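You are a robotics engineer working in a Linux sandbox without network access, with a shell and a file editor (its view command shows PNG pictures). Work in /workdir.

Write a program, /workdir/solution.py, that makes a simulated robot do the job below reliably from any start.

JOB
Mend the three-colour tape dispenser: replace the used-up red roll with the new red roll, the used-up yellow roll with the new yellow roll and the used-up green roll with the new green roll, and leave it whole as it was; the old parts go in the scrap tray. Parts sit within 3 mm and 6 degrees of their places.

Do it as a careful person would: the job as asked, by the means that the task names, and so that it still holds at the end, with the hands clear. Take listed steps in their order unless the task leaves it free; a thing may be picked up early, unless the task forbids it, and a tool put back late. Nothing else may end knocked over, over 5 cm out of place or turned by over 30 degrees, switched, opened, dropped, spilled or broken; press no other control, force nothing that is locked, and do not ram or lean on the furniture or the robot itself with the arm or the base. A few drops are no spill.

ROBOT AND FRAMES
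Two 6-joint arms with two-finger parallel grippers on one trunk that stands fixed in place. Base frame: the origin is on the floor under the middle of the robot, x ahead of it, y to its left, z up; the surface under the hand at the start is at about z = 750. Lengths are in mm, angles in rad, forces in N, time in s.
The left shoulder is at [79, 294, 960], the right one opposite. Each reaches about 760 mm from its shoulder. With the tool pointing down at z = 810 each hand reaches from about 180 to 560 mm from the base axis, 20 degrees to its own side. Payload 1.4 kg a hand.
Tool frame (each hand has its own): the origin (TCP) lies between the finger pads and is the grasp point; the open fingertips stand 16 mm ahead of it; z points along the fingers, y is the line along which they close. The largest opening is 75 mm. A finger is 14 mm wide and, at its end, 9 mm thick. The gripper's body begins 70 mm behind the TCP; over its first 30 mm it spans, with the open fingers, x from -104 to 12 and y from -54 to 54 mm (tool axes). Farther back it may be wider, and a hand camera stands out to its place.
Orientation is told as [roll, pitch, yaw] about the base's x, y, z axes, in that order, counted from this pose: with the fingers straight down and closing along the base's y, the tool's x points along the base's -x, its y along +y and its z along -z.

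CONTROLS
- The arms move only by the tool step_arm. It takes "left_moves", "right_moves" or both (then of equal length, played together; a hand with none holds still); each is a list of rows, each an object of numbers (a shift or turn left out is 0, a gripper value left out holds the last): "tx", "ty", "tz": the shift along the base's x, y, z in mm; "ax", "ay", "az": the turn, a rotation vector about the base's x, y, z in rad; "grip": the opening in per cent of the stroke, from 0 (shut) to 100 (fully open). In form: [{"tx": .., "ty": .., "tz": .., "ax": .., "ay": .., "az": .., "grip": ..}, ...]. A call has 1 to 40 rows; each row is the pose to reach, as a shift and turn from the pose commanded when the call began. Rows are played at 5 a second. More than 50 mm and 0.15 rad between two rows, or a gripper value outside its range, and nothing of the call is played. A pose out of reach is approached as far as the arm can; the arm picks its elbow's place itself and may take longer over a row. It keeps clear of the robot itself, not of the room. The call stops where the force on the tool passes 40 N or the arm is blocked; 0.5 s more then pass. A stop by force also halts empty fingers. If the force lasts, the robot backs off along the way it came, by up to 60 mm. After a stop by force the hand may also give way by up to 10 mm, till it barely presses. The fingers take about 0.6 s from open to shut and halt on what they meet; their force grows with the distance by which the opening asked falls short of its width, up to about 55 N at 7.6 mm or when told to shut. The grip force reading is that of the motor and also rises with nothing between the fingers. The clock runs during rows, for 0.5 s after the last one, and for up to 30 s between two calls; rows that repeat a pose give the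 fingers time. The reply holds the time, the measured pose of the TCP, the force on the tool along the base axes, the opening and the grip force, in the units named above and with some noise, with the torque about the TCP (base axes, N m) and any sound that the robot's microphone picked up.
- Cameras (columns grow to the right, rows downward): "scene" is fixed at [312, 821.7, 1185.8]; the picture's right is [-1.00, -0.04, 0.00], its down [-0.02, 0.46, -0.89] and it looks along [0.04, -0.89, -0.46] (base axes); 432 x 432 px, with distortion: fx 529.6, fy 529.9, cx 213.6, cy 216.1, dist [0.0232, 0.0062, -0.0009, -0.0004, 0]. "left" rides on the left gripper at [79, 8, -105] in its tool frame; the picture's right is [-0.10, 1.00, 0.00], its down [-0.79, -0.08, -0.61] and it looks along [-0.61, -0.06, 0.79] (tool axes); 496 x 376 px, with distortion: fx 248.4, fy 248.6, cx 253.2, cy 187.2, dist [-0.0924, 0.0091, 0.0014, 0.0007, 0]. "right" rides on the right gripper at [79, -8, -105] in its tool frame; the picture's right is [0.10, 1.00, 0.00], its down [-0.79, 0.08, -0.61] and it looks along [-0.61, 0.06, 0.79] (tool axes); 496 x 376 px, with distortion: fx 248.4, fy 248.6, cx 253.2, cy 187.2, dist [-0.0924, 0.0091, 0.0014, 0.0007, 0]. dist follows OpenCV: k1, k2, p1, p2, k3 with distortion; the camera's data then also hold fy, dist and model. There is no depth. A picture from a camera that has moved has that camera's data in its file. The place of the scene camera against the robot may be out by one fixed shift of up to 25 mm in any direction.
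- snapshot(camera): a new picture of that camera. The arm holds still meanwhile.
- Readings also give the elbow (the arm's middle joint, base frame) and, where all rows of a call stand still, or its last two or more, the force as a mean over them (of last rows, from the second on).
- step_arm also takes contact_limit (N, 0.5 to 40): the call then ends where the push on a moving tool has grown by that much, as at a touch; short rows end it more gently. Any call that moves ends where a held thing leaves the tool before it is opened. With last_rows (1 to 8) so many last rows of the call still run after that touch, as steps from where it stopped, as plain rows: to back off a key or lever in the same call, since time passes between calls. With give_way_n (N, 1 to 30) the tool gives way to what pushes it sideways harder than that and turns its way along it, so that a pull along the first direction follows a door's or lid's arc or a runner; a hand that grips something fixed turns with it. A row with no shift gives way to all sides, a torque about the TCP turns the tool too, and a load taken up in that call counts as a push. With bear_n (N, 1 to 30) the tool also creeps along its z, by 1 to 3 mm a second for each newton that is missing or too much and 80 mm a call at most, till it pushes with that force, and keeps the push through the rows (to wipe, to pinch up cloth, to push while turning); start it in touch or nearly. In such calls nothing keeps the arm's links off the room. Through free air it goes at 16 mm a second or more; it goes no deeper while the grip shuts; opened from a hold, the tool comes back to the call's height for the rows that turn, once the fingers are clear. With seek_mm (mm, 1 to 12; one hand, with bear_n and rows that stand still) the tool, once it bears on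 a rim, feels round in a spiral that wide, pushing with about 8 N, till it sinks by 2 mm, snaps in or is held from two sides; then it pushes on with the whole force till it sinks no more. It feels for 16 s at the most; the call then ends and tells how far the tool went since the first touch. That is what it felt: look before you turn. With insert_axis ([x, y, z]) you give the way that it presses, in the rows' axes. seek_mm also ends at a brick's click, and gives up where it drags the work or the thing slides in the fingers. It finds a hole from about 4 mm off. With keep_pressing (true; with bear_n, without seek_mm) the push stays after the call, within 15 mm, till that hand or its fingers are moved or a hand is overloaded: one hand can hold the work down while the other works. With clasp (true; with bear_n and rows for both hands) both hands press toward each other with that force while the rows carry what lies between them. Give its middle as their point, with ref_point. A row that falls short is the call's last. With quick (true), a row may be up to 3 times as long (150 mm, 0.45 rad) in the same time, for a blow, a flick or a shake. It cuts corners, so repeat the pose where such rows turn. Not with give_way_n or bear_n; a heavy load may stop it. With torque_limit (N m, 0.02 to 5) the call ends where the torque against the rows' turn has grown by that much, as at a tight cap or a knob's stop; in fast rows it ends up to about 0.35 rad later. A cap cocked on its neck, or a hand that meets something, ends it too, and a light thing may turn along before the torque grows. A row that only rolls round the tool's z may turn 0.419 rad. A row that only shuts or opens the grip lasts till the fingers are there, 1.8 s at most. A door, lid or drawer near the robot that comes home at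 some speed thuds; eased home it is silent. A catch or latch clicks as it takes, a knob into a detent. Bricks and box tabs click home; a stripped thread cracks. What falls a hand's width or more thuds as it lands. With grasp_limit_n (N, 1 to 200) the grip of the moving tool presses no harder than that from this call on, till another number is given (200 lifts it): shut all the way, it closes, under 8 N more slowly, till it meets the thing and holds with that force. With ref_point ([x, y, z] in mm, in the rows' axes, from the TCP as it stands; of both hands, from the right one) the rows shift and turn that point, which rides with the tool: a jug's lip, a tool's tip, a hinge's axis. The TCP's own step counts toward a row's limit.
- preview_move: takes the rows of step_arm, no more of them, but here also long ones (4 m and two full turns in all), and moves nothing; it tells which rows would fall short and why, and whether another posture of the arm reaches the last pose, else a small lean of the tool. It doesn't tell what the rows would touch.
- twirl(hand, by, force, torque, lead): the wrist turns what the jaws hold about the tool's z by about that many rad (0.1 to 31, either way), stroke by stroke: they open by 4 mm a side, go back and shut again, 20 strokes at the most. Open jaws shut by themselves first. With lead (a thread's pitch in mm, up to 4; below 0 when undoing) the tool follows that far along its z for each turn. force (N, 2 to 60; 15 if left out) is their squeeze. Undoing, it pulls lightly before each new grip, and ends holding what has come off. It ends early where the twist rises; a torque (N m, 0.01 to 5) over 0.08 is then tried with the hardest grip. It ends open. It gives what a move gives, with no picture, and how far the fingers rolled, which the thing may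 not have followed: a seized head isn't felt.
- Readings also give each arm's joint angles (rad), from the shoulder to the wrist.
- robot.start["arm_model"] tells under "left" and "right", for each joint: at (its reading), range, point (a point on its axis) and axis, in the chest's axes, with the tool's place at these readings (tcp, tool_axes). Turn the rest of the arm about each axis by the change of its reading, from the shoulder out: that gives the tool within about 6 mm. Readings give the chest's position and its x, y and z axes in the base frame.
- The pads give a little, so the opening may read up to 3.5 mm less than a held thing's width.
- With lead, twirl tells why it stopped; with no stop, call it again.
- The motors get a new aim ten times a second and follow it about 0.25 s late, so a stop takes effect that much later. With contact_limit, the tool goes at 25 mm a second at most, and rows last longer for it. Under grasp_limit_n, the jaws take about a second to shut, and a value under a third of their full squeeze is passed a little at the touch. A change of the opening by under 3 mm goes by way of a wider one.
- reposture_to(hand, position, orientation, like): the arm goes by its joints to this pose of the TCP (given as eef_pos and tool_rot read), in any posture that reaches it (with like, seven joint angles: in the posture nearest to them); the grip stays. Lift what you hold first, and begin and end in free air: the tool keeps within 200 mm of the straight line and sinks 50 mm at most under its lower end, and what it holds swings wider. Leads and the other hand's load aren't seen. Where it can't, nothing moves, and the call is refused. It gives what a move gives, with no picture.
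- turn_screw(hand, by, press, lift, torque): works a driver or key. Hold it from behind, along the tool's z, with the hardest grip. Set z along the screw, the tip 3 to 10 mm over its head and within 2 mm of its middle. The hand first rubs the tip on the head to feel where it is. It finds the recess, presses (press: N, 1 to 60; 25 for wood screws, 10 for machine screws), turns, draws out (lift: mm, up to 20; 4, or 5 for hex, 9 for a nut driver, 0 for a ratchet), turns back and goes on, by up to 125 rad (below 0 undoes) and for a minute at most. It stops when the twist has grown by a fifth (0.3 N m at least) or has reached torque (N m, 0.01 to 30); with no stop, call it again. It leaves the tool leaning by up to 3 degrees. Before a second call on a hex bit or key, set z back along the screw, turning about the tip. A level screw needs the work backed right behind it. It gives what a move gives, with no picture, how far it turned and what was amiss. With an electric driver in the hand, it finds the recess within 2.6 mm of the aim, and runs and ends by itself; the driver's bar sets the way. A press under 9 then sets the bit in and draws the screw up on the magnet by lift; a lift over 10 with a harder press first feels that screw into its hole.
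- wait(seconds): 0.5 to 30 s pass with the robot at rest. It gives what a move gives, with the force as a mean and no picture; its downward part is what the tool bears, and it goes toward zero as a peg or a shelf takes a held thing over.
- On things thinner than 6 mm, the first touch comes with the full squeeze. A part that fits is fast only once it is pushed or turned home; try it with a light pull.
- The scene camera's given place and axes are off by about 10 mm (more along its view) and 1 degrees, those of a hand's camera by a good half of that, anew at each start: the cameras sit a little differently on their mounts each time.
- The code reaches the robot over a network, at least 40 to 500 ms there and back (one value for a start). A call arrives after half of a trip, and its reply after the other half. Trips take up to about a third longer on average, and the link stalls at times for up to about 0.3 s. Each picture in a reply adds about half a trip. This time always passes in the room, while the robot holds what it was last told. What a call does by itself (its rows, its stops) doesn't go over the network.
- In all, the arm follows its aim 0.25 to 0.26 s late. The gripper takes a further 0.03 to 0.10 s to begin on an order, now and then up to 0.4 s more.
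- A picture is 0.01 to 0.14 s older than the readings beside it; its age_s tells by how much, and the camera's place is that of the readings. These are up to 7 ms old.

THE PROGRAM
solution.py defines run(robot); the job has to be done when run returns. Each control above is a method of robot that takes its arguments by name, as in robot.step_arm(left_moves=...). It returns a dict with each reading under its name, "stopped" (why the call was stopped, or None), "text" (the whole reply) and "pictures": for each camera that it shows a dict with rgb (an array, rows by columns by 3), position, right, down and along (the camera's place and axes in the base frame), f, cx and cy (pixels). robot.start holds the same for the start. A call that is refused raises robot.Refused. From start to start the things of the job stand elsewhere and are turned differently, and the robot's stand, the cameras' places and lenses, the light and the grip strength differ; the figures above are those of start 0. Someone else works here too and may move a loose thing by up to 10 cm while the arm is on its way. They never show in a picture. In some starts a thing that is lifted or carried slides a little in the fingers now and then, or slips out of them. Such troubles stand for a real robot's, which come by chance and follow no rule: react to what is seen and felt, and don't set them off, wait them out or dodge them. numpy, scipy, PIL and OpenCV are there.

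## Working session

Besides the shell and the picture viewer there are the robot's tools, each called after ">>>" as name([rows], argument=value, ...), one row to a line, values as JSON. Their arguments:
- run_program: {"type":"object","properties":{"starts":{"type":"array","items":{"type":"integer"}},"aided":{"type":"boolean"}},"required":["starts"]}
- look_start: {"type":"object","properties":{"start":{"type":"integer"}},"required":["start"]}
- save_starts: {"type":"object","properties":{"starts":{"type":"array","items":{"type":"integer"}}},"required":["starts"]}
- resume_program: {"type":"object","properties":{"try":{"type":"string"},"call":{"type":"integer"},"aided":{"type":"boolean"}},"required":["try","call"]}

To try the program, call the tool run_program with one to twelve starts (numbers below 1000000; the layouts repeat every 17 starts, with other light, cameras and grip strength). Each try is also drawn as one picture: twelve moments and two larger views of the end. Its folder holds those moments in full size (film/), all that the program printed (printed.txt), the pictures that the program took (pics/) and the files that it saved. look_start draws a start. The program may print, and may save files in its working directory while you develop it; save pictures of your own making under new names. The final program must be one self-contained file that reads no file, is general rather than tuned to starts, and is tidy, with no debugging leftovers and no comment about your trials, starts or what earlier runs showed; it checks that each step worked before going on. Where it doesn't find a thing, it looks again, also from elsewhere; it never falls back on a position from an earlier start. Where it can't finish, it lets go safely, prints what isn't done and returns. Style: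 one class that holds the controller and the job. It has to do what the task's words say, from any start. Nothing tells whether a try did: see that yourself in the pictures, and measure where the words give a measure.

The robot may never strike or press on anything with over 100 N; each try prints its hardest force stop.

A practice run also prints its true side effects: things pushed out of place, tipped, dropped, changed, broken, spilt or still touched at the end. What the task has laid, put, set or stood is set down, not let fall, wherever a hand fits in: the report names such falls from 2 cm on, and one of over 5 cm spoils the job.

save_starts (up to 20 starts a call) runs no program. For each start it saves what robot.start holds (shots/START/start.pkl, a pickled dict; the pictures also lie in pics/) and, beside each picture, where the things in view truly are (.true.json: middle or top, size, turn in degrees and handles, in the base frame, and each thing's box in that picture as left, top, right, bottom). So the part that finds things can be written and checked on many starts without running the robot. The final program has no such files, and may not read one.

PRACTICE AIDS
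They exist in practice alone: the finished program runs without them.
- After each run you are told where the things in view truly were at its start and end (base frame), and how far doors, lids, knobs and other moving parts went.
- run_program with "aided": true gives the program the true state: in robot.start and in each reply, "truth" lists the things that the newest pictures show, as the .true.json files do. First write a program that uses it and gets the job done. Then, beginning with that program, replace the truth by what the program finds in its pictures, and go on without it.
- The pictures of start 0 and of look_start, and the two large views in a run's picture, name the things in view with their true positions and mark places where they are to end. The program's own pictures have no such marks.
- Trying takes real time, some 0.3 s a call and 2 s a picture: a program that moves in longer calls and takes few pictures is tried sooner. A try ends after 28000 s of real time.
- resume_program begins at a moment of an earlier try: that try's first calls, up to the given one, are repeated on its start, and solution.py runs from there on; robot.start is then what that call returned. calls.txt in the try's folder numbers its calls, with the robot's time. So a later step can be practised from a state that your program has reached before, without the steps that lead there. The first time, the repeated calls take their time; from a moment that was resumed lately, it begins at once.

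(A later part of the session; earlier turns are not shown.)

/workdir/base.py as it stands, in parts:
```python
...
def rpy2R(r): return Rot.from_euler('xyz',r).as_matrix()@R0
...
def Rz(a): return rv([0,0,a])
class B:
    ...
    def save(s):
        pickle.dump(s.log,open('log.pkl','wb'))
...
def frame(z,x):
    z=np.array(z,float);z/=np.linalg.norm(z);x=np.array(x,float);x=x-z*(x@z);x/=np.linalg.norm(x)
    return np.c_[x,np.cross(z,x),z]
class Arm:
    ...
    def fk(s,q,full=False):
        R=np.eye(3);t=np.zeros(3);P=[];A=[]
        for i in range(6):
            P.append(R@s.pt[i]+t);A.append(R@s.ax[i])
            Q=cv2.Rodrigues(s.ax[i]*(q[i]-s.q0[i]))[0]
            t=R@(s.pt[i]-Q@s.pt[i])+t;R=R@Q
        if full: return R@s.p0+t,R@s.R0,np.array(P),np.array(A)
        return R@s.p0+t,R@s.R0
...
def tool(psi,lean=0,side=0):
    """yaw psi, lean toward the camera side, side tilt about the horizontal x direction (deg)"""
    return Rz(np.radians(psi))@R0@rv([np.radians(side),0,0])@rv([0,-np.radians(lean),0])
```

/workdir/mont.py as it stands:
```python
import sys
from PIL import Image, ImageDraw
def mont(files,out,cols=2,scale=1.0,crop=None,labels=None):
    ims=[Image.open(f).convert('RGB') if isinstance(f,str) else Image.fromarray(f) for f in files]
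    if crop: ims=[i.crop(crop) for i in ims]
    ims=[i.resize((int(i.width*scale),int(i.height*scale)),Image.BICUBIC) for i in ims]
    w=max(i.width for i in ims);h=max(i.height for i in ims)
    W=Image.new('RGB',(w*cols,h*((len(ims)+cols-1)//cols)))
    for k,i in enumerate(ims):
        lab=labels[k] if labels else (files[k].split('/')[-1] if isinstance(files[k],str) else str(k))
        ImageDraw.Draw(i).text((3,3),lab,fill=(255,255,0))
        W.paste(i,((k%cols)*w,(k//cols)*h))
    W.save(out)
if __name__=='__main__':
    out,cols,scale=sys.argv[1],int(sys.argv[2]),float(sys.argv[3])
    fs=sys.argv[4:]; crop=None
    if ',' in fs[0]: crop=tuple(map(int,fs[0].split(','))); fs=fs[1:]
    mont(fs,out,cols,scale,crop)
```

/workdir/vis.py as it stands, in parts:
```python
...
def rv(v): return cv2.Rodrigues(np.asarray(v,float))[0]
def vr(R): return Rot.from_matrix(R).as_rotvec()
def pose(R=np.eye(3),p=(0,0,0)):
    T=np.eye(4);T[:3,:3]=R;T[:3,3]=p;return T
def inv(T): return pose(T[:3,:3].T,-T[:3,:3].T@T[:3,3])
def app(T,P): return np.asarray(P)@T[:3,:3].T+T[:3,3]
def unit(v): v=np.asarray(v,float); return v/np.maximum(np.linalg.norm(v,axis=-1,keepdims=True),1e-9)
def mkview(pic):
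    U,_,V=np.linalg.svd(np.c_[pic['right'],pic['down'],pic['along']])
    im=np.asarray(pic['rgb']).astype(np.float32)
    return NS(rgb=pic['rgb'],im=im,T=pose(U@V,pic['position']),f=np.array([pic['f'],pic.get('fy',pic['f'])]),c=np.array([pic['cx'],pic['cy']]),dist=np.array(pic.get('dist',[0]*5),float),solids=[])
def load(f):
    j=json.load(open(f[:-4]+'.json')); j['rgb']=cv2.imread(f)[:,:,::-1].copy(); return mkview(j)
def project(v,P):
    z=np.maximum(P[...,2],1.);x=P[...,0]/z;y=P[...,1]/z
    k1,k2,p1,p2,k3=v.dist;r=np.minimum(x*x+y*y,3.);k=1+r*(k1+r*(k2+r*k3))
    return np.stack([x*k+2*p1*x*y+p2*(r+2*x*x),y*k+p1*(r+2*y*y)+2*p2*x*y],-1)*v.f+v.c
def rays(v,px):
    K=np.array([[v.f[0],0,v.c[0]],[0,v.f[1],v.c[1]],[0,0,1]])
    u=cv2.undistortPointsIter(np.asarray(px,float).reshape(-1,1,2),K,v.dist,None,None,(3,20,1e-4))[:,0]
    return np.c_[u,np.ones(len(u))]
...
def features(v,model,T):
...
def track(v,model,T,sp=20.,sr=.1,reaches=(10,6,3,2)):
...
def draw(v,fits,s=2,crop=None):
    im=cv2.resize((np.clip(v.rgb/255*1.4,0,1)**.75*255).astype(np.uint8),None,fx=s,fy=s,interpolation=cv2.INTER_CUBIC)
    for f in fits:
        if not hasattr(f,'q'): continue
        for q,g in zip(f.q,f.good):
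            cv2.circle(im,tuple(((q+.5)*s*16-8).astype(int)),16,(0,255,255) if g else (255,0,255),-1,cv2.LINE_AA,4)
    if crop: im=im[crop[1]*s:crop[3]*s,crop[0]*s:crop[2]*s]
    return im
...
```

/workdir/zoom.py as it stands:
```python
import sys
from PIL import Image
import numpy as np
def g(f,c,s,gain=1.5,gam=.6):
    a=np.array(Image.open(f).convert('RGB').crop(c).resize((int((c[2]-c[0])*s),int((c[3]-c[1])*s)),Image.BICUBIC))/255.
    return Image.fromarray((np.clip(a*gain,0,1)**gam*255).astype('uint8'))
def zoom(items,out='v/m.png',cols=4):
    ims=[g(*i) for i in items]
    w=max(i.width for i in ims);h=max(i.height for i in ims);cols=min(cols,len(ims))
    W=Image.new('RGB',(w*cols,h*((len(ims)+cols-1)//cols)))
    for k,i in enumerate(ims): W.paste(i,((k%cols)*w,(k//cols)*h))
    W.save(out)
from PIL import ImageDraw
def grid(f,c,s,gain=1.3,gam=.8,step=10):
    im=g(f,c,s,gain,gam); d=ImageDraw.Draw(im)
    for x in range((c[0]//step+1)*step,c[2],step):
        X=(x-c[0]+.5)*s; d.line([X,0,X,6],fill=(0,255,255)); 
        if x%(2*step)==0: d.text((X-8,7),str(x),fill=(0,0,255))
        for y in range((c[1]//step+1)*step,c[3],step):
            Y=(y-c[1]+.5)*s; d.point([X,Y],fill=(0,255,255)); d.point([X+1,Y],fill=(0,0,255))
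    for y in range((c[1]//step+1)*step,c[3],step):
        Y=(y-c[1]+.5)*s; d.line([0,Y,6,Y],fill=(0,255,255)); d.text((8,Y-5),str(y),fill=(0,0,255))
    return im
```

```bash
cd /workdir; cat > fit3.py <<'E'
from base import *
from vis import *
from scipy.optimize import least_squares
d,V=pickle.load(open('fit2.pkl','rb'))
am=pickle.load(open('shots/8/start.pkl','rb'))['arm_model']
A=Arm(am['right'],np.array([0,0,960.]))
def grav(q):
    p,R,P,Ax=A.fk(q,True)
    ms=[(1,(P[1]+P[2])/2,1.2),(2,(P[2]+P[3])/2,1.0),(3,(P[3]+P[4])/2,.45),(5,p-R[:,2]*120-R[:,0]*40,1.0)]
    return np.array([sum(Ax[j]@np.cross(c-P[j],[0,0,-9.81*m])/1000 for k,c,m in ms if k>=j) for j in range(6)])
for run in('005_start8','005_start4'):
    U=[v for v in V if v.run==run and v.h=='right' and v.fit.score>.7]
    U=[v for k,v in enumerate(U) if k==0 or np.abs(v.q-U[k-1].q).max()>.05]
    def res(x,mode,pr=True):
        out=[]
        for v in U:
            q=v.q[A.k];g=grav(q)
            dq=x[:6]*(mode>0)+(x[15:21]*g if mode>1 else 0)
            T0=pose(*A.fk(q)[::-1]);T1=pose(*A.fk(q+dq)[::-1])
            Tc=T1@inv(T0)@v.T@pose(rv(x[6:9]),x[9:12])
            D=pose(Rz(x[12]),(*x[13:15],0))@pose(p=v.D[:3,3]*0)
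            D=pose(Rz(x[12])@v.D[:3,:3],v.D[:3,3]+[*x[13:15],0])
            Tm=D@inv(v.fit.T);tcp=app(inv(v.T),v.tool[:3,3])
            out.append(np.r_[app(Tc,tcp)-app(Tm,tcp),np.degrees(vr(Tc[:3,:3]@Tm[:3,:3].T))*3])
        if not pr: return np.array(out)
        return np.r_[np.ravel(out),x[:6]/.04,x[6:9]/.01,x[9:12]/4,x[12]/.005,x[13:15]/.4,x[15:21]/.02]
    for mode in(0,1,2):
        s=least_squares(res,np.zeros(21),args=(mode,));r=res(s.x,mode,False)
        print(run,len(U),mode,'rms pos',r[:,:3].std(0),'rot',r[:,3:].std(0)/3,'dq',np.degrees(s.x[:6]),'cam',np.degrees(s.x[6:9]),s.x[9:12],'flex',np.degrees(s.x[15:]))
    print(np.c_[r[:,:3],r[:,3:]/3])
E
python3 fit3.py; python3 - <<'E'
from zoom import *
d='runs/005_start8/pics/'
a=grid(d+'034_right.png',(50,140,450,376),3.6,2.5,.6); 
b=grid(d+'036_right.png',(170,145,230,205),6,1.5,.7); c=grid(d+'036_right.png',(265,150,325,210),6,1.5,.7); e=grid(d+'050_left.png',(215,180,345,300),4,2,.6)
W=Image.new('RGB',(1440,1330));W.paste(a,(0,0));W.paste(b,(0,850));W.paste(c,(370,850));W.paste(e,(750,850));W.save('v/m.png')
E
```

```text
005_start8 14 0 rms pos [0.51 0.65 0.8 ] rot [0.5  0.45 0.23] dq [0. 0. 0. 0. 0. 0.] cam [ 0.04 -0.07 -0.42] [ 2.83 -0.27 -6.2 ] flex [0. 0. 0. 0. 0. 0.]
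005_start8 14 1 rms pos [0.66 0.77 1.45] rot [0.17 0.24 0.18] dq [ 0.26 -1.1   1.37 -1.17  1.01  0.46] cam [0.35 0.21 0.11] [ 1.95 -0.81 -5.06] flex [0. 0. 0. 0. 0. 0.]
005_start8 14 2 rms pos [0.56 0.68 0.99] rot [0.15 0.23 0.19] dq [ 0.25 -2.66 -0.26 -1.07  1.    0.49] cam [0.33 0.21 0.12] [ 1.94 -2.03 -3.69] flex [ 0.    0.13  0.35  0.51  0.75 -0.04]
[[-0.13  0.75 -0.36 -0.08  0.05  0.2 ]
 [ 0.56  0.   -0.74 -0.1  -0.09  0.05]
 [-0.21 -0.06  0.68  0.12 -0.39 -0.04]
 [ 0.94 -0.35 -1.24 -0.    0.32 -0.02]
 [-0.06  0.91 -0.46  0.08  0.23  0.21]
 [-0.13  0.95 -0.34 -0.04  0.45  0.17]
 [ 1.36  0.61  1.41 -0.15  0.48  0.31]
 [ 0.15 -0.52  0.55  0.11  0.17 -0.21]
 [-0.07  0.17  1.38  0.21  0.32 -0.2 ]
 [-0.71  0.17  0.37  0.09  0.13  0.06]
 [-0.5   0.94 -0.47 -0.08 -0.17 -0.26]
 [ 0.71 -0.53  1.89  0.37  0.04  0.25]
 [-0.24 -1.28 -1.08 -0.22 -0.01 -0.05]
 [-0.32 -0.83 -1.2  -0.09  0.12 -0.24]]
005_start4 6 0 rms pos [1.46 1.7  1.44] rot [1.11 0.57 0.24] dq [0. 0. 0. 0. 0. 0.] cam [-1.7   0.15 -0.33] [11.08 -1.89 -3.98] flex [0. 0. 0. 0. 0. 0.]
005_start4 6 1 rms pos [1.53 1.5  1.94] rot [0.25 0.26 0.09] dq [ 0.41 -1.92  3.86 -4.63 -0.3   1.68] cam [-0.48  0.34 -0.04] [ 8.65  1.24 -6.38] flex [0. 0. 0. 0. 0. 0.]
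005_start4 6 2 rms pos [1.08 1.38 0.87] rot [0.13 0.38 0.07] dq [ 0.37 -4.58 -1.74 -4.53 -0.3   1.92] cam [-0.21  0.43  0.05] [ 8.29 -0.39 -4.3 ] flex [-0.    0.18  1.27 -1.24  0.22 -0.03]
[[ 2.22  0.67  0.08 -0.09  0.78  0.04]
 [ 1.18  2.69 -0.1  -0.29  0.32  0.22]
 [-0.1  -1.01  1.42  0.1   0.57  0.13]
 [-0.34  0.72  0.54 -0.24  0.05  0.02]
 [-1.04 -1.33  0.18 -0.19 -0.33  0.04]
 [-0.03 -0.73 -1.5  -0.07 -0.11  0.04]]
```

View /workdir/v/m.png

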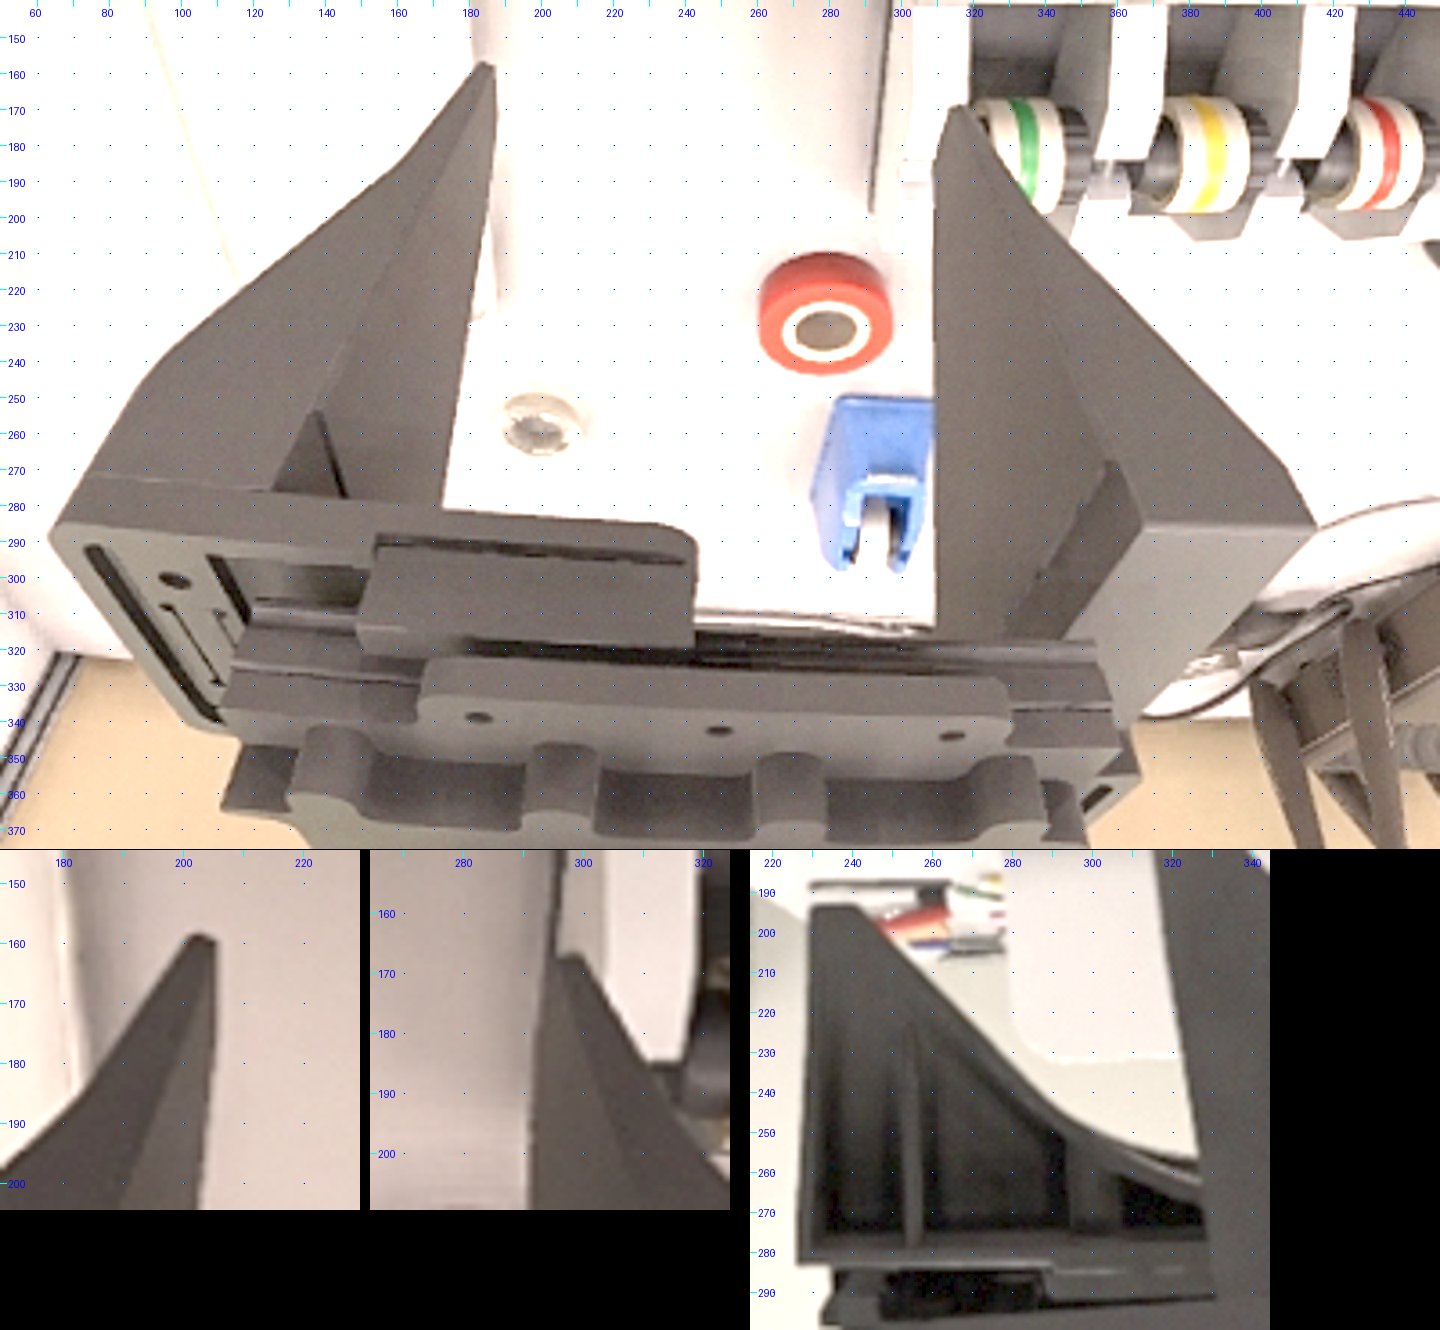

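```bash
cd /workdir; cat > fit4.py <<'E'
from base import *
from vis import *
from scipy.optimize import least_squares
from mont import mont
d,V=pickle.load(open('fit2.pkl','rb'))
G={}
for s in range(17):
    st=pickle.load(open(f'shots/{s}/start.pkl','rb'))
    for h in('left','right'):
        v=mkview(st[h]);v.tool=pose(rpy2R(st[h+'_tool_rot']),st[h+'_eef_pos']);v.w=st[h+'_gripper_width'];G[s,h]=[v]
for run,s in(('005_start8',8),('005_start4',4)):
    L=pickle.load(open(f'runs/{run}/log.pkl','rb'))
    for tag,r,c in L:
        if 't' in r: last=r
        for h,pic in r['pictures'].items():
            if h=='right' and 10<last[h+'_gripper_width']<60 and last['right_eef_pos'][1]<-100:
                v=mkview(pic);v.tool=pose(rpy2R(last[h+'_tool_rot']),last[h+'_eef_pos']);v.w=last[h+'_gripper_width'];G[s,h].append(v)
NOM={h:np.mean([inv(G[s,h][0].T)@G[s,h][0].tool for s in range(17)],0) for h in('left','right')}
for h in NOM: print(h,inv(NOM[h])[:3].round(4).tolist(),np.std([(inv(G[s,h][0].tool)@G[s,h][0].T)[:3,3] for s in range(17)],0))
def hit(v,px,n,c):
    T=inv(v.tool)@v.T;r=rays(v,[px])[0]@T[:3,:3].T;o=T[:3,3];return o+r*(c-o@n)/(r@n)
v=G[8,'right'][0]
for px in[(187,158),(183,157),(161,186),(92,241),(63,288),(313,169),(318,169),(336,200),(406,268),(415,285)]: print(px,hit(v,px,np.array([1,0,0]),7))
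for px in[(187.5,172),(172.5,280)]: print(px,hit(v,px,np.array([0,1,0]),-37.5))
for px in[(309.5,185),(309,310)]: print(px,hit(v,px,np.array([0,1,0]),37.5))
pickle.dump((G,NOM),open('fit4.pkl','wb'))
E
python3 fit4.py
```

```text
Traceback (most recent call last):
  File "/workdir/fit4.py", line 10, in <module>
    v=mkview(st[h]);v.tool=pose(rpy2R(st[h+'_tool_rot']),st[h+'_eef_pos']);v.w=st[h+'_gripper_width'];G[s,h]=[v]
             ~~^^^
KeyError: 'left'
```

```bash
cd /workdir; sed -i "s/mkview(st\[h\])/mkview(st['pictures'][h])/" fit4.py; python3 fit4.py
```

```text
left [[-0.0975, -0.7871, -0.6091, 79.2494], [0.9952, -0.077, -0.0598, 7.736], [0.0002, -0.612, 0.7909, -105.4635]] [0.54 0.62 0.24]
right [[0.0974, -0.787, -0.6092, 79.2718], [0.9952, 0.0772, 0.0594, -7.7168], [0.0002, -0.6121, 0.7908, -103.3385]] [0.78 0.89 0.36]
(187, 158) [  7.   -35.31  12.33]
(183, 157) [  7.   -37.65  13.04]
(161, 186) [  7.   -41.87 -13.46]
(92, 241) [  7.   -57.22 -47.69]
(63, 288) [  7.   -57.47 -66.4 ]
(313, 169) [ 7.   34.19 11.58]
(318, 169) [ 7.   37.15 12.03]
(336, 200) [  7.    40.49 -14.09]
(406, 268) [  7.    58.33 -51.25]
(415, 285) [  7.    58.42 -58.37]
(187.5, 172) [ -7.5  -37.5   19.75]
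(172.5, 280) [-41.88 -37.5  -31.33]
(309.5, 185) [-9.6  37.5  19.07]
(309, 310) [-52.34  37.5  -38.86]
```

```bash
cd /workdir; cat > fit5.py <<'E'
from base import *
from vis import *
from scipy.optimize import least_squares
from mont import mont
G,NOM=pickle.load(open('fit4.pkl','rb'))
DARK=(-.33,-.33,-.33)
d=dict(xf=7,zt=16,t0=2.5,t1=7,z1=-10,t2=23,z2=-47,t3=24,z3=-56,xb=-5,xg=-45,zg=-30,xf2=7,xg0=-10,zg0=8)
def lines(d,w):
    g=NS(**d);L=[]
    for e in(-1,1):
        Y=lambda x,t,z:np.array([x,e*(w/2+t),z])
        A,Bb,C,D,E,F,Gg=Y(g.xf,0,g.zt),Y(g.xf,g.t0,g.zt),Y(g.xf,g.t1,g.z1),Y(g.xf2,g.t2,g.z2),Y(g.xf2,g.t3,g.z3),Y(g.xb,0,g.zt),Y(g.xg,0,g.zg)
        mid=lambda a,b,s,t:(a+(b-a)*s,a+(b-a)*t)
        L+=[(*mid(A,Bb,.3,.7),(0,0,-1),DARK,3),(*mid(Bb,C,.08,.9),(0,-e,0),DARK,14),(*mid(C,D,.1,.9),(0,-e,0),DARK,16),(*mid(D,E,.3,.8),(0,-e,0),DARK,4),(*mid(A,F,.2,.85),(0,e,0),DARK,5),(*mid(F,Gg,.08,.95),(0,e,0),DARK,18)]
    return L
def pts(d,w):
    L=lines(d,w)
    return np.concatenate([np.linspace(a,b,n) for a,b,_,_,n in L]),np.concatenate([[unit(b-a)]*n for a,b,_,_,n in L]),np.concatenate([[s]*n for a,b,s,_,n in L]).astype(float),np.concatenate([[c]*n for a,b,_,c,n in L])
X={k:NOM[k[1]].copy() for k in G}
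keys=[k for k in d if k not in('xg0','zg0','zg')]
for it in range(6):
    obs=[]
    for k,vs in G.items():
        for j,v in enumerate(vs):
            m=pts(d,v.w);f=track(v,lambda e:(*m,[]),X[k],4,.01,(14,8,4,3) if it<2 else (4,3,2) if it<4 else (2,2))
            if j==0: X[k]=f.T
            v.fit=f;obs.append((k,v,f,[np.argmin(((m[0]-p)**2).sum(1)) for p in f.P]))
    K=list(G)
    def T_(x,k):
        y=x[len(keys)+6*K.index(k):][:6];return pose(rv(y[3:]/100),y[:3])@NOM[k[1]]
    def res(x):
        dd={**d,**dict(zip(keys,x))};c={}
        out=[(x[:len(keys)]-[d[k] for k in keys])*.3,(x[len(keys):].reshape(-1,6)/[3,3,3,.5,.5,.5]).ravel()*.5]
        for k,v,f,idx in obs:
            if v.w not in c: c[v.w]=pts(dd,v.w)[0]
            out.append((((project(v,app(T_(x,k),c[v.w][idx]))-f.q)*f.nrm).sum(1)-f.r)*np.sqrt(np.maximum(f.w,0)))
        return np.concatenate(out)
    s=least_squares(res,np.r_[[d[k] for k in keys],np.zeros(6*len(K))],max_nfev=4)
    d.update(zip(keys,s.x.round(2).tolist()));X={k:T_(s.x,k) for k in K}
    print(np.mean([o[2].score for o in obs]).round(2),np.mean([o[2].rms for o in obs]).round(2),d,flush=True)
Y=s.x[len(keys):].reshape(-1,6);print(Y[::2].mean(0),Y[1::2].mean(0),Y.std(0));print([round(o[2].score,2) for o in obs])
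pickle.dump((d,X),open('fit5.pkl','wb'))
mont([draw(v,[v.fit],3,(70,140,430,320)) for v in(G[8,'right'][2],G[3,'left'][0])],'v/m.png',1)
E
time python3 fit5.py
```

```text
0.64 0.33 {'xf': 6.52, 'zt': 16.14, 't0': 2.72, 't1': 7.4, 'z1': -10.37, 't2': 23.07, 'z2': -47.83, 't3': 24.0, 'z3': -55.88, 'xb': -5.12, 'xg': -42.63, 'zg': -30, 'xf2': 6.57, 'xg0': -10, 'zg0': 8}
0.73 0.29 {'xf': 6.54, 'zt': 15.63, 't0': 2.77, 't1': 7.48, 'z1': -11.06, 't2': 23.52, 'z2': -48.8, 't3': 23.91, 'z3': -56.02, 'xb': -5.4, 'xg': -40.43, 'zg': -30, 'xf2': 6.26, 'xg0': -10, 'zg0': 8}
0.77 0.27 {'xf': 6.65, 'zt': 15.28, 't0': 2.73, 't1': 7.45, 'z1': -11.46, 't2': 23.88, 'z2': -48.66, 't3': 24.15, 'z3': -55.74, 'xb': -5.68, 'xg': -39.25, 'zg': -30, 'xf2': 5.85, 'xg0': -10, 'zg0': 8}
0.79 0.25 {'xf': 6.65, 'zt': 15.26, 't0': 2.72, 't1': 7.45, 'z1': -11.5, 't2': 23.77, 'z2': -48.59, 't3': 24.07, 'z3': -55.71, 'xb': -5.93, 'xg': -38.81, 'zg': -30, 'xf2': 5.9, 'xg0': -10, 'zg0': 8}
0.8 0.23 {'xf': 6.68, 'zt': 15.21, 't0': 2.71, 't1': 7.43, 'z1': -11.53, 't2': 23.87, 'z2': -48.49, 't3': 24.17, 'z3': -55.81, 'xb': -6.07, 'xg': -38.55, 'zg': -30, 'xf2': 5.78, 'xg0': -10, 'zg0': 8}
0.81 0.23 {'xf': 6.72, 'zt': 15.13, 't0': 2.69, 't1': 7.42, 'z1': -11.65, 't2': 23.89, 'z2': -48.42, 't3': 24.23, 'z3': -55.8, 'xb': -6.15, 'xg': -38.38, 'zg': -30, 'xf2': 5.72, 'xg0': -10, 'zg0': 8}
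[-1.11  1.05 -1.94  0.01  0.15 -0.02] [-1.7  -1.06  1.89  0.03 -0.1  -0.33] [3.06 2.92 6.23 0.37 0.93 0.77]
[np.float64(0.67), np.float64(0.88), np.float64(0.92), np.float64(0.96), np.float64(0.82), np.float64(0.95), np.float64(0.85), np.float64(0.95), np.float64(0.89), np.float64(0.27), np.float64(0.19), np.float64(0.22), np.float64(0.18), np.float64(0.91), np.float64(0.92), np.float64(0.78), np.float64(0.95), np.float64(0.85), np.float64(0.95), np.float64(0.82), np.float64(0.96), np.float64(0.88), np.float64(0.86), np.float64(0.87), np.float64(0.91), np.float64(0.93), np.float64(0.86), np.float64(0.96), np.float64(0.78), np.float64(0.93), np.float64(0.23), np.float64(0.97), np.float64(0.83), np.float64(0.93), np.float64(0.86), np.float64(0.88), np.float64(0.82), np.float64(0.95), np.float64(0.92), np.float64(0.96)]
real	1m27.033s
user	1m32.349s
sys	0m0.454s
```

View /workdir/v/m.png

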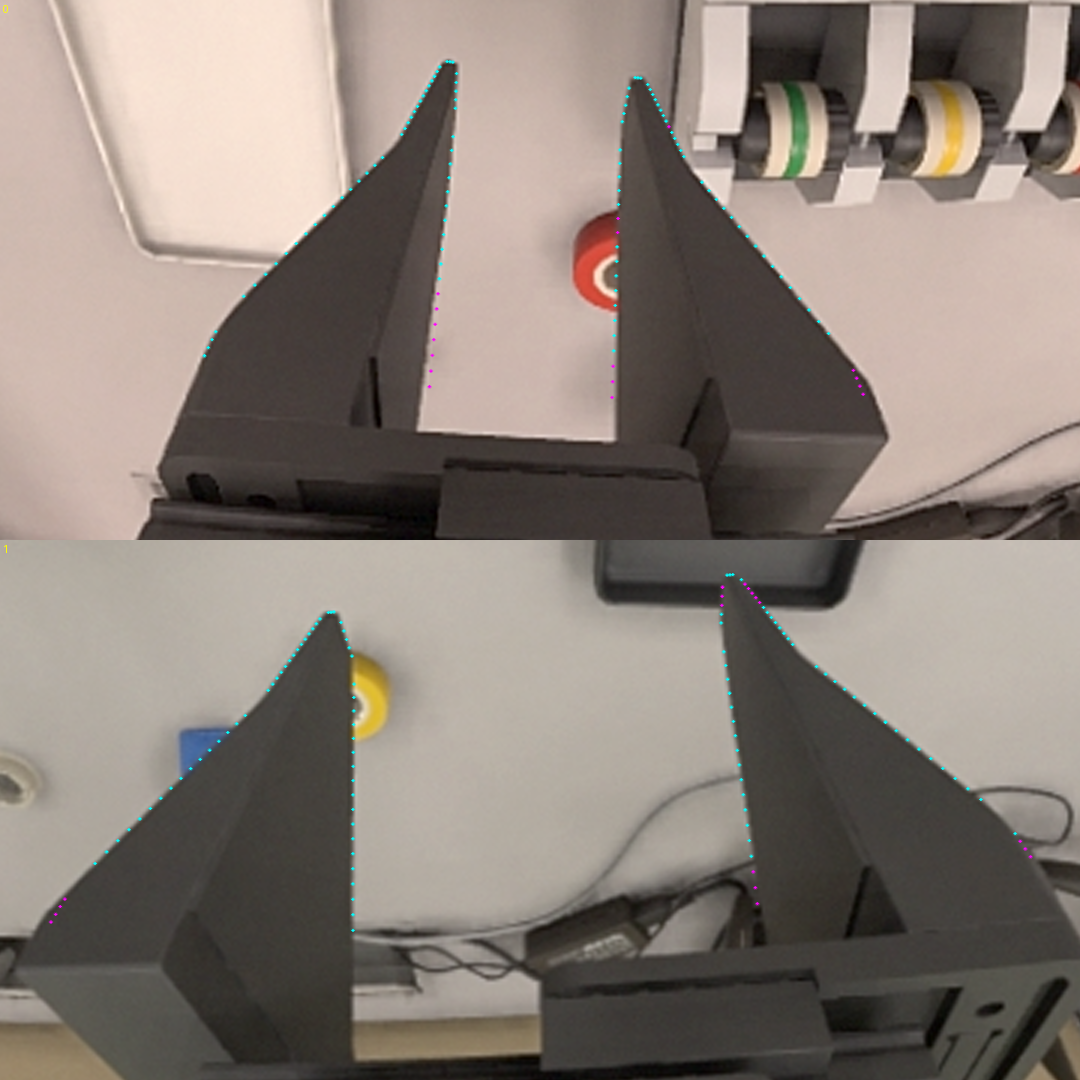

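```bash
cd /workdir; cat >> vis.py <<'E'
def slopes(v,blur):
    if not hasattr(v,'slopes'): v.slopes={}
    if blur not in v.slopes:
        im=cv2.GaussianBlur(v.im,(0,0),blur)
        v.slopes[blur]=np.stack([cv2.Sobel(im,cv2.CV_32F,1,0),cv2.Sobel(im,cv2.CV_32F,0,1)],2)*(blur/3.2)
    return v.slopes[blur]
def sweep(v,model,T,shifts,blur=1.5,keep=3,most=120):
    P,p,n,C=features(v,model,T)
    if len(P)<12: return [T]
    k=np.unique(np.linspace(0,len(P)-1,most).astype(int));P,n,C=P[k],n[k],C[k]
    G=slopes(v,blur);h,w=G.shape[:2]
    q=np.rint(project(v,app(T,P)[None]+shifts[:,None])).astype(int)
    g=G[np.clip(q[...,1],0,h-1),np.clip(q[...,0],0,w-1)]
    d=g[:,:,0]*n[None,:,:1]+g[:,:,1]*n[None,:,1:]
    e=np.where(np.abs(C).sum(1)>0,(d*C).sum(2),np.abs(d).mean(2))
    s=np.clip(e/20,-.3,1).mean(1);out=[]
    for _ in range(keep):
        k=s.argmax();out.append(pose(p=shifts[k])@T);s[np.abs(q-q[k]).max((1,2))<3*blur]=-1
    return out
def lattice(*spans):
    ax=[np.arange(-int(r/s),int(r/s)+1)*s for r,s in spans]
    return np.stack(np.meshgrid(*ax,indexing='ij'),-1).reshape(-1,len(ax))
E
python3 - <<'E'
s=open('fit5.py').read()
s=s.replace("(*mid(D,E,.3,.8),(0,-e,0),DARK,4),","").replace("mid(F,Gg,.08,.95)","mid(F,Gg,.08,.8)").replace("mid(C,D,.1,.9)","mid(C,D,.1,.85)")
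s=s.replace("d=dict(xf=7,zt=16,t0=2.5,t1=7,z1=-10,t2=23,z2=-47,t3=24,z3=-56,xb=-5,xg=-45,zg=-30,xf2=7,xg0=-10,zg0=8)","d={'xf': 6.72, 'zt': 15.13, 't0': 2.69, 't1': 7.42, 'z1': -11.65, 't2': 23.89, 'z2': -48.42, 't3': 24.23, 'z3': -55.8, 'xb': -6.15, 'xg': -38.38, 'zg': -30, 'xf2': 6.7}")
s=s.replace("('xg0','zg0','zg')","('t3','z3','zg','z2')").replace("range(6):","range(5):")
s=s.replace("            m=pts(d,v.w);f=track(v,lambda e:(*m,[]),X[k],4,.01,(14,8,4,3) if it<2 else (4,3,2) if it<4 else (2,2))",
"""            m=pts(d,v.w);mo=lambda e:(*m,[])
            f=max((track(v,mo,T,6,.01,(4,2,2)) for T in (sweep(v,mo,NOM[k[1]],lattice((12,1.2),(12,1.2),(15,3))) if it<1 else [X[k]])),key=lambda f:f.n)""")
s=s.replace("X={k:NOM","""def nominal(e):
    r=unit([-e*.0975,.9952,0]);a=unit([-.6091,-e*.0596,.7908]);a=unit(a-r*(a@r));return inv(pose(np.c_[r,np.cross(a,r),a],(79.2,e*7.7,-104.5)))
NOM={'left':nominal(1),'right':nominal(-1)}
X={k:NOM""").replace("[round(o[2].score,2) for o in obs]","np.array([o[2].score for o in obs]));print(Y")
open('fit5.py','w').write(s)
E
time python3 fit5.py
```

```text
0.93 0.29 {'xf': 6.52, 'zt': 14.86, 't0': 2.73, 't1': 7.44, 'z1': -12.04, 't2': 22.26, 'z2': -48.42, 't3': 24.23, 'z3': -55.8, 'xb': -6.28, 'xg': -38.42, 'zg': -30, 'xf2': 6.92}
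0.94 0.21 {'xf': 6.5, 'zt': 14.75, 't0': 2.73, 't1': 7.46, 'z1': -12.13, 't2': 22.37, 'z2': -48.42, 't3': 24.23, 'z3': -55.8, 'xb': -6.3, 'xg': -38.25, 'zg': -30, 'xf2': 6.72}
0.94 0.21 {'xf': 6.49, 'zt': 14.73, 't0': 2.73, 't1': 7.46, 'z1': -12.14, 't2': 22.37, 'z2': -48.42, 't3': 24.23, 'z3': -55.8, 'xb': -6.33, 'xg': -38.2, 'zg': -30, 'xf2': 6.7}
0.94 0.21 {'xf': 6.49, 'zt': 14.73, 't0': 2.73, 't1': 7.46, 'z1': -12.14, 't2': 22.36, 'z2': -48.42, 't3': 24.23, 'z3': -55.8, 'xb': -6.35, 'xg': -38.18, 'zg': -30, 'xf2': 6.71}
0.94 0.21 {'xf': 6.49, 'zt': 14.73, 't0': 2.73, 't1': 7.46, 'z1': -12.15, 't2': 22.36, 'z2': -48.42, 't3': 24.23, 'z3': -55.8, 'xb': -6.36, 'xg': -38.17, 'zg': -30, 'xf2': 6.71}
[-0.84  0.47 -1.73  0.01  0.08 -0.05] [-1.68 -0.58  1.73 -0.01 -0.34 -0.07] [2.96 3.08 6.09 0.38 0.38 0.52]
[0.65 0.92 0.96 1.   0.88 0.99 0.93 1.   0.97 0.96 1.   0.93 0.88 0.99 0.97 0.88 1.   0.88 1.   0.94 1.   0.95 0.93 0.93 0.95 0.99 0.95 0.99 0.8  0.98 0.79
 1.   0.88 0.98 0.93 0.95 0.87 0.99 1.   1.  ]
[[  2.08  -3.62   0.23  -0.24   0.42   0.14]
 [  1.3   -3.45   5.19  -0.04  -0.12   0.69]
 [  0.96  -0.65  -3.54  -0.45   0.05   0.  ]
 [ -6.09  -1.49  -2.39   0.17  -0.3    0.4 ]
 [ -5.36  -2.45   5.83   0.57  -0.16  -0.37]
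 [ -2.14  -4.71  14.62   0.41  -0.61  -0.18]
 [ -3.58  -2.24   4.25  -0.04  -0.26  -0.84]
 [ -1.86  -0.11   4.58  -0.2   -0.25  -0.5 ]
 [ -3.03   0.41   4.31  -0.29   0.38   0.49]
 [ -8.83   2.86   2.86   0.32  -0.98   0.21]
 [ -4.08   1.29   2.07  -0.48  -0.77  -0.94]
 [  0.58  -4.73  -4.56   0.07  -0.11   0.01]
 [  0.62   0.84 -10.46  -0.78   0.35  -0.19]
 [ -0.83   1.8  -10.57   0.03  -0.82  -1.26]
 [  1.91  -2.51  -6.43   0.54   0.68   0.84]
 [ -1.71  -0.85  -0.6    0.21  -0.28   0.53]
 [ -2.76   1.05  -1.37   0.12  -0.04  -0.84]
 [ -0.77  -0.14   6.25  -0.65  -0.77   0.19]
 [ -2.68   1.14  -7.88   0.41  -0.24  -0.6 ]
 [  4.31  -1.75   2.09  -0.7    0.02  -0.35]
 [  0.41   3.39  -4.1    0.32   0.59   1.03]
 [ -5.99   6.17   5.88  -0.21  -0.16   0.11]
 [  2.26   0.83  -0.42  -0.23   0.29   0.27]
 [  1.19   6.15  -5.24  -0.04  -0.5    0.38]
 [  2.96   8.26  -8.47  -0.17  -0.02   0.29]
 [ -5.83  -4.47   0.62  -0.07   0.03  -0.25]
 [ -0.47   0.77   3.85   0.16   0.21   0.07]
 [  1.02  -1.81  12.65  -0.26  -0.28  -0.53]
 [ -2.16   0.48  -1.77  -0.    -0.13  -0.4 ]
 [  1.36  -1.73  -3.95  -0.23  -0.2   -0.52]
 [  1.34   3.84  -8.49  -0.1   -0.17  -0.2 ]
 [ -1.14   1.    -5.28   0.67  -0.01   0.21]
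 [ -2.69  -2.88   3.01   0.8    0.13   0.37]
 [ -3.08  -2.59   7.25   0.36  -0.43  -0.33]]
real	1m17.343s
user	1m20.235s
sys	0m1.899s
```

```bash
cd /workdir; cat > reach.py <<'E'
from base import *
import glob
am=pickle.load(open('shots/8/start.pkl','rb'))['arm_model']
A={h:Arm(am[h],np.array([0,0,960.])) for h in am}
print(A['right'].rng.T)
def truth(s):
    T={}
    for f in glob.glob(f'shots/{s}/pics/*.true.json'):
        for t in json.load(open(f))['things']: T[t['name']]=t
    return T
def ik(h,p,R):
    hd=np.arctan2(p[1]-(300 if h=='left' else -300),p[0]-60)*(-1 if h=='left' else 1)
    q,m=A[h].ik(np.array(p,float),R,[hd,.6,1.4,.8,1.57,0],60)
    return q,m
if __name__=='__main__':
  for s in range(17):
    T=truth(s);u=T['three-colour tape dispenser']['yaw']+180;o=f'{s} u={u:.0f} '
    for c in('red','green'):
        p=np.array(T[f'used-up {c} roll']['centre']);best=None
        for cost,(l,sd) in sorted((abs(l-25)+abs(sd)*.7,(l,sd)) for l in(20,25,30,35) for sd in range(-25,26,5)):
            r=[ik('right',p+[0,0,dz],tool(u,l,sd)) for dz in(0,50)]
            if all(m>.1 and q[2]>.55 for q,m in r): best=(l,sd,r[0][0]);break
        o+=f' {c} {best}'
    print(o)
  for el in(35,45,55):
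    for p in[(300,0,860),(400,0,860),(480,0,860),(400,150,860),(400,-150,860),(300,200,860),(300,-200,860)]:
        o=f'{el} {p}'
        for az in(60,90,120):
            Rr=tool(az,25+el);a=Rr@[-.906,0,.423]
            x=np.cross(a,[0,0,1]);x=-x if x[0]>0 else x
            Rl=frame(-a,x)@rv([0,-np.radians(10),0])
            (q,m),(q2,m2)=ik('right',p,Rr),ik('left',p,Rl)
            o+=f' | az{az} R {m:.2f} L {m2:.2f}'
        print(o)
E
python3 reach.py
```

```text
[[-2.58 -1.54  0.03 -1.54  0.03 -2.06]
 [ 3.02  2.06  3.05  1.54  3.11  2.06]]
0 u=37  red (25, 0, array([0.85, 1.01, 1.08, 0.62, 1.65, 0.18])) green (25, 0, array([0.9 , 0.62, 1.79, 0.3 , 1.68, 0.23]))
1 u=99  red (25, 0, array([ 0.68,  0.52,  1.94,  0.45,  1.2 , -1.  ])) green (25, 0, array([ 0.39,  0.42,  2.1 ,  0.52,  1.15, -1.31]))
2 u=145  red (25, 5, array([ 1.  ,  1.09,  0.91,  1.04,  1.14, -1.52])) green (25, 10, array([ 0.79,  1.05,  0.99,  1.01,  1.11, -1.76]))
3 u=87  red (25, 0, array([ 0.97,  0.91,  1.26,  0.59,  1.35, -0.5 ])) green (25, 0, array([ 0.83,  0.61,  1.81,  0.38,  1.3 , -0.64]))
4 u=97  red (25, 0, array([ 0.74,  1.16,  0.76,  0.95,  1.22, -0.91])) green (25, 0, array([ 0.55,  0.9 ,  1.25,  0.79,  1.18, -1.1 ]))
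5 u=35  red (30, 0, array([0.92, 1.15, 0.82, 0.66, 1.72, 0.27])) green (25, 0, array([0.98, 0.78, 1.51, 0.44, 1.72, 0.34]))
6 u=106  red (25, 0, array([ 0.77,  0.58,  1.85,  0.5 ,  1.19, -1.04])) green (25, 0, array([ 0.49,  0.48,  1.99,  0.57,  1.15, -1.34]))
7 u=49  red (35, 0, array([ 0.78,  1.15,  0.87,  0.51,  1.53, -0.06])) green (25, 0, array([ 0.77,  0.81,  1.45,  0.45,  1.54, -0.08]))
8 u=97  red (25, 0, array([ 0.76,  0.78,  1.48,  0.6 ,  1.22, -0.89])) green (25, 0, array([ 0.54,  0.61,  1.78,  0.56,  1.17, -1.12]))
9 u=96  red (25, 15, array([ 0.84,  1.19,  0.77,  0.71,  1.41, -0.86])) green (25, 0, array([ 0.62,  1.1 ,  0.89,  0.93,  1.2 , -1.01]))
10 u=82  red (25, 0, array([ 0.43,  0.49,  2.  ,  0.41,  1.21, -0.95])) green (25, 0, array([ 0.14,  0.37,  2.17,  0.47,  1.15, -1.26]))
11 u=96  red (25, 20, array([ 0.82,  1.19,  0.78,  0.63,  1.45, -0.9 ])) green (25, 5, array([ 0.61,  1.11,  0.88,  0.86,  1.23, -1.04]))
12 u=50  red (25, 0, array([0.92, 0.72, 1.61, 0.37, 1.59, 0.04])) green (25, 0, array([0.93, 0.39, 2.17, 0.14, 1.6 , 0.06]))
13 u=52  red (25, 0, array([ 0.7 ,  0.76,  1.54,  0.41,  1.49, -0.18])) green (25, 0, array([ 0.64,  0.44,  2.1 ,  0.18,  1.46, -0.24]))
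14 u=122  red (25, 0, array([ 0.63,  1.09,  0.89,  1.13,  1.14, -1.5 ])) green (25, 5, array([ 0.41,  1.04,  1.  ,  1.09,  1.13, -1.74]))
15 u=72  red (25, 0, array([ 0.57,  0.49,  2.  ,  0.3 ,  1.3 , -0.64])) green (25, 0, array([ 0.33,  0.27,  2.32,  0.27,  1.23, -0.87]))
16 u=75  red (25, 0, array([ 0.89,  0.81,  1.45,  0.48,  1.4 , -0.38])) green (25, 0, array([ 0.77,  0.51,  1.98,  0.27,  1.35, -0.49]))
35 (300, 0, 860) | az60 R 0.42 L 0.60 | az90 R 0.63 L 0.61 | az120 R 0.49 L 0.36
35 (400, 0, 860) | az60 R 0.75 L 0.57 | az90 R 0.66 L 0.81 | az120 R 0.35 L 0.70
35 (480, 0, 860) | az60 R 1.07 L 0.09 | az90 R 0.61 L 0.76 | az120 R -0.33 L 0.84
35 (400, 150, 860) | az60 R 1.18 L 0.32 | az90 R 0.86 L 0.61 | az120 R 0.52 L 0.53
35 (400, -150, 860) | az60 R 0.55 L 0.65 | az90 R 0.49 L 1.01 | az120 R -0.23 L 0.60
35 (300, 200, 860) | az60 R 1.15 L 0.42 | az90 R 1.05 L 0.57 | az120 R 0.61 L 0.18
35 (300, -200, 860) | az60 R 0.21 L 0.76 | az90 R 0.31 L 0.85 | az120 R -0.39 L 0.45
45 (300, 0, 860) | az60 R 0.29 L 0.78 | az90 R 0.51 L 0.72 | az120 R 0.31 L 0.50
45 (400, 0, 860) | az60 R 0.62 L 0.74 | az90 R 0.52 L 0.96 | az120 R 0.16 L 0.82
45 (480, 0, 860) | az60 R 0.83 L 0.24 | az90 R 0.46 L 0.92 | az120 R -0.53 L 0.90
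45 (400, 150, 860) | az60 R 0.83 L 0.46 | az90 R 0.77 L 0.79 | az120 R 0.34 L 0.64
45 (400, -150, 860) | az60 R 0.43 L 0.67 | az90 R 0.32 L 1.09 | az120 R -0.34 L 0.62
45 (300, 200, 860) | az60 R 0.80 L 0.56 | az90 R 0.93 L 0.65 | az120 R 0.46 L 0.28
45 (300, -200, 860) | az60 R 0.10 L 0.92 | az90 R 0.02 L 0.91 | az120 R -0.56 L 0.44
55 (300, 0, 860) | az60 R -0.01 L 0.96 | az90 R 0.35 L 0.85 | az120 R 0.15 L 0.67
55 (400, 0, 860) | az60 R 0.25 L 0.71 | az90 R 0.40 L 1.12 | az120 R -0.10 L 0.85
55 (480, 0, 860) | az60 R 0.45 L 0.26 | az90 R 0.34 L 0.98 | az120 R -0.33 L 0.94
55 (400, 150, 860) | az60 R 0.49 L 0.57 | az90 R 0.70 L 0.97 | az120 R 0.18 L 0.77
55 (400, -150, 860) | az60 R 0.28 L 0.39 | az90 R 0.14 L 1.07 | az120 R -0.65 L 0.64
55 (300, 200, 860) | az60 R 0.46 L 0.67 | az90 R 0.56 L 0.66 | az120 R 0.34 L 0.39
55 (300, -200, 860) | az60 R -0.02 L 0.83 | az90 R -0.44 L 0.95 | az120 R -0.67 L 0.44
```

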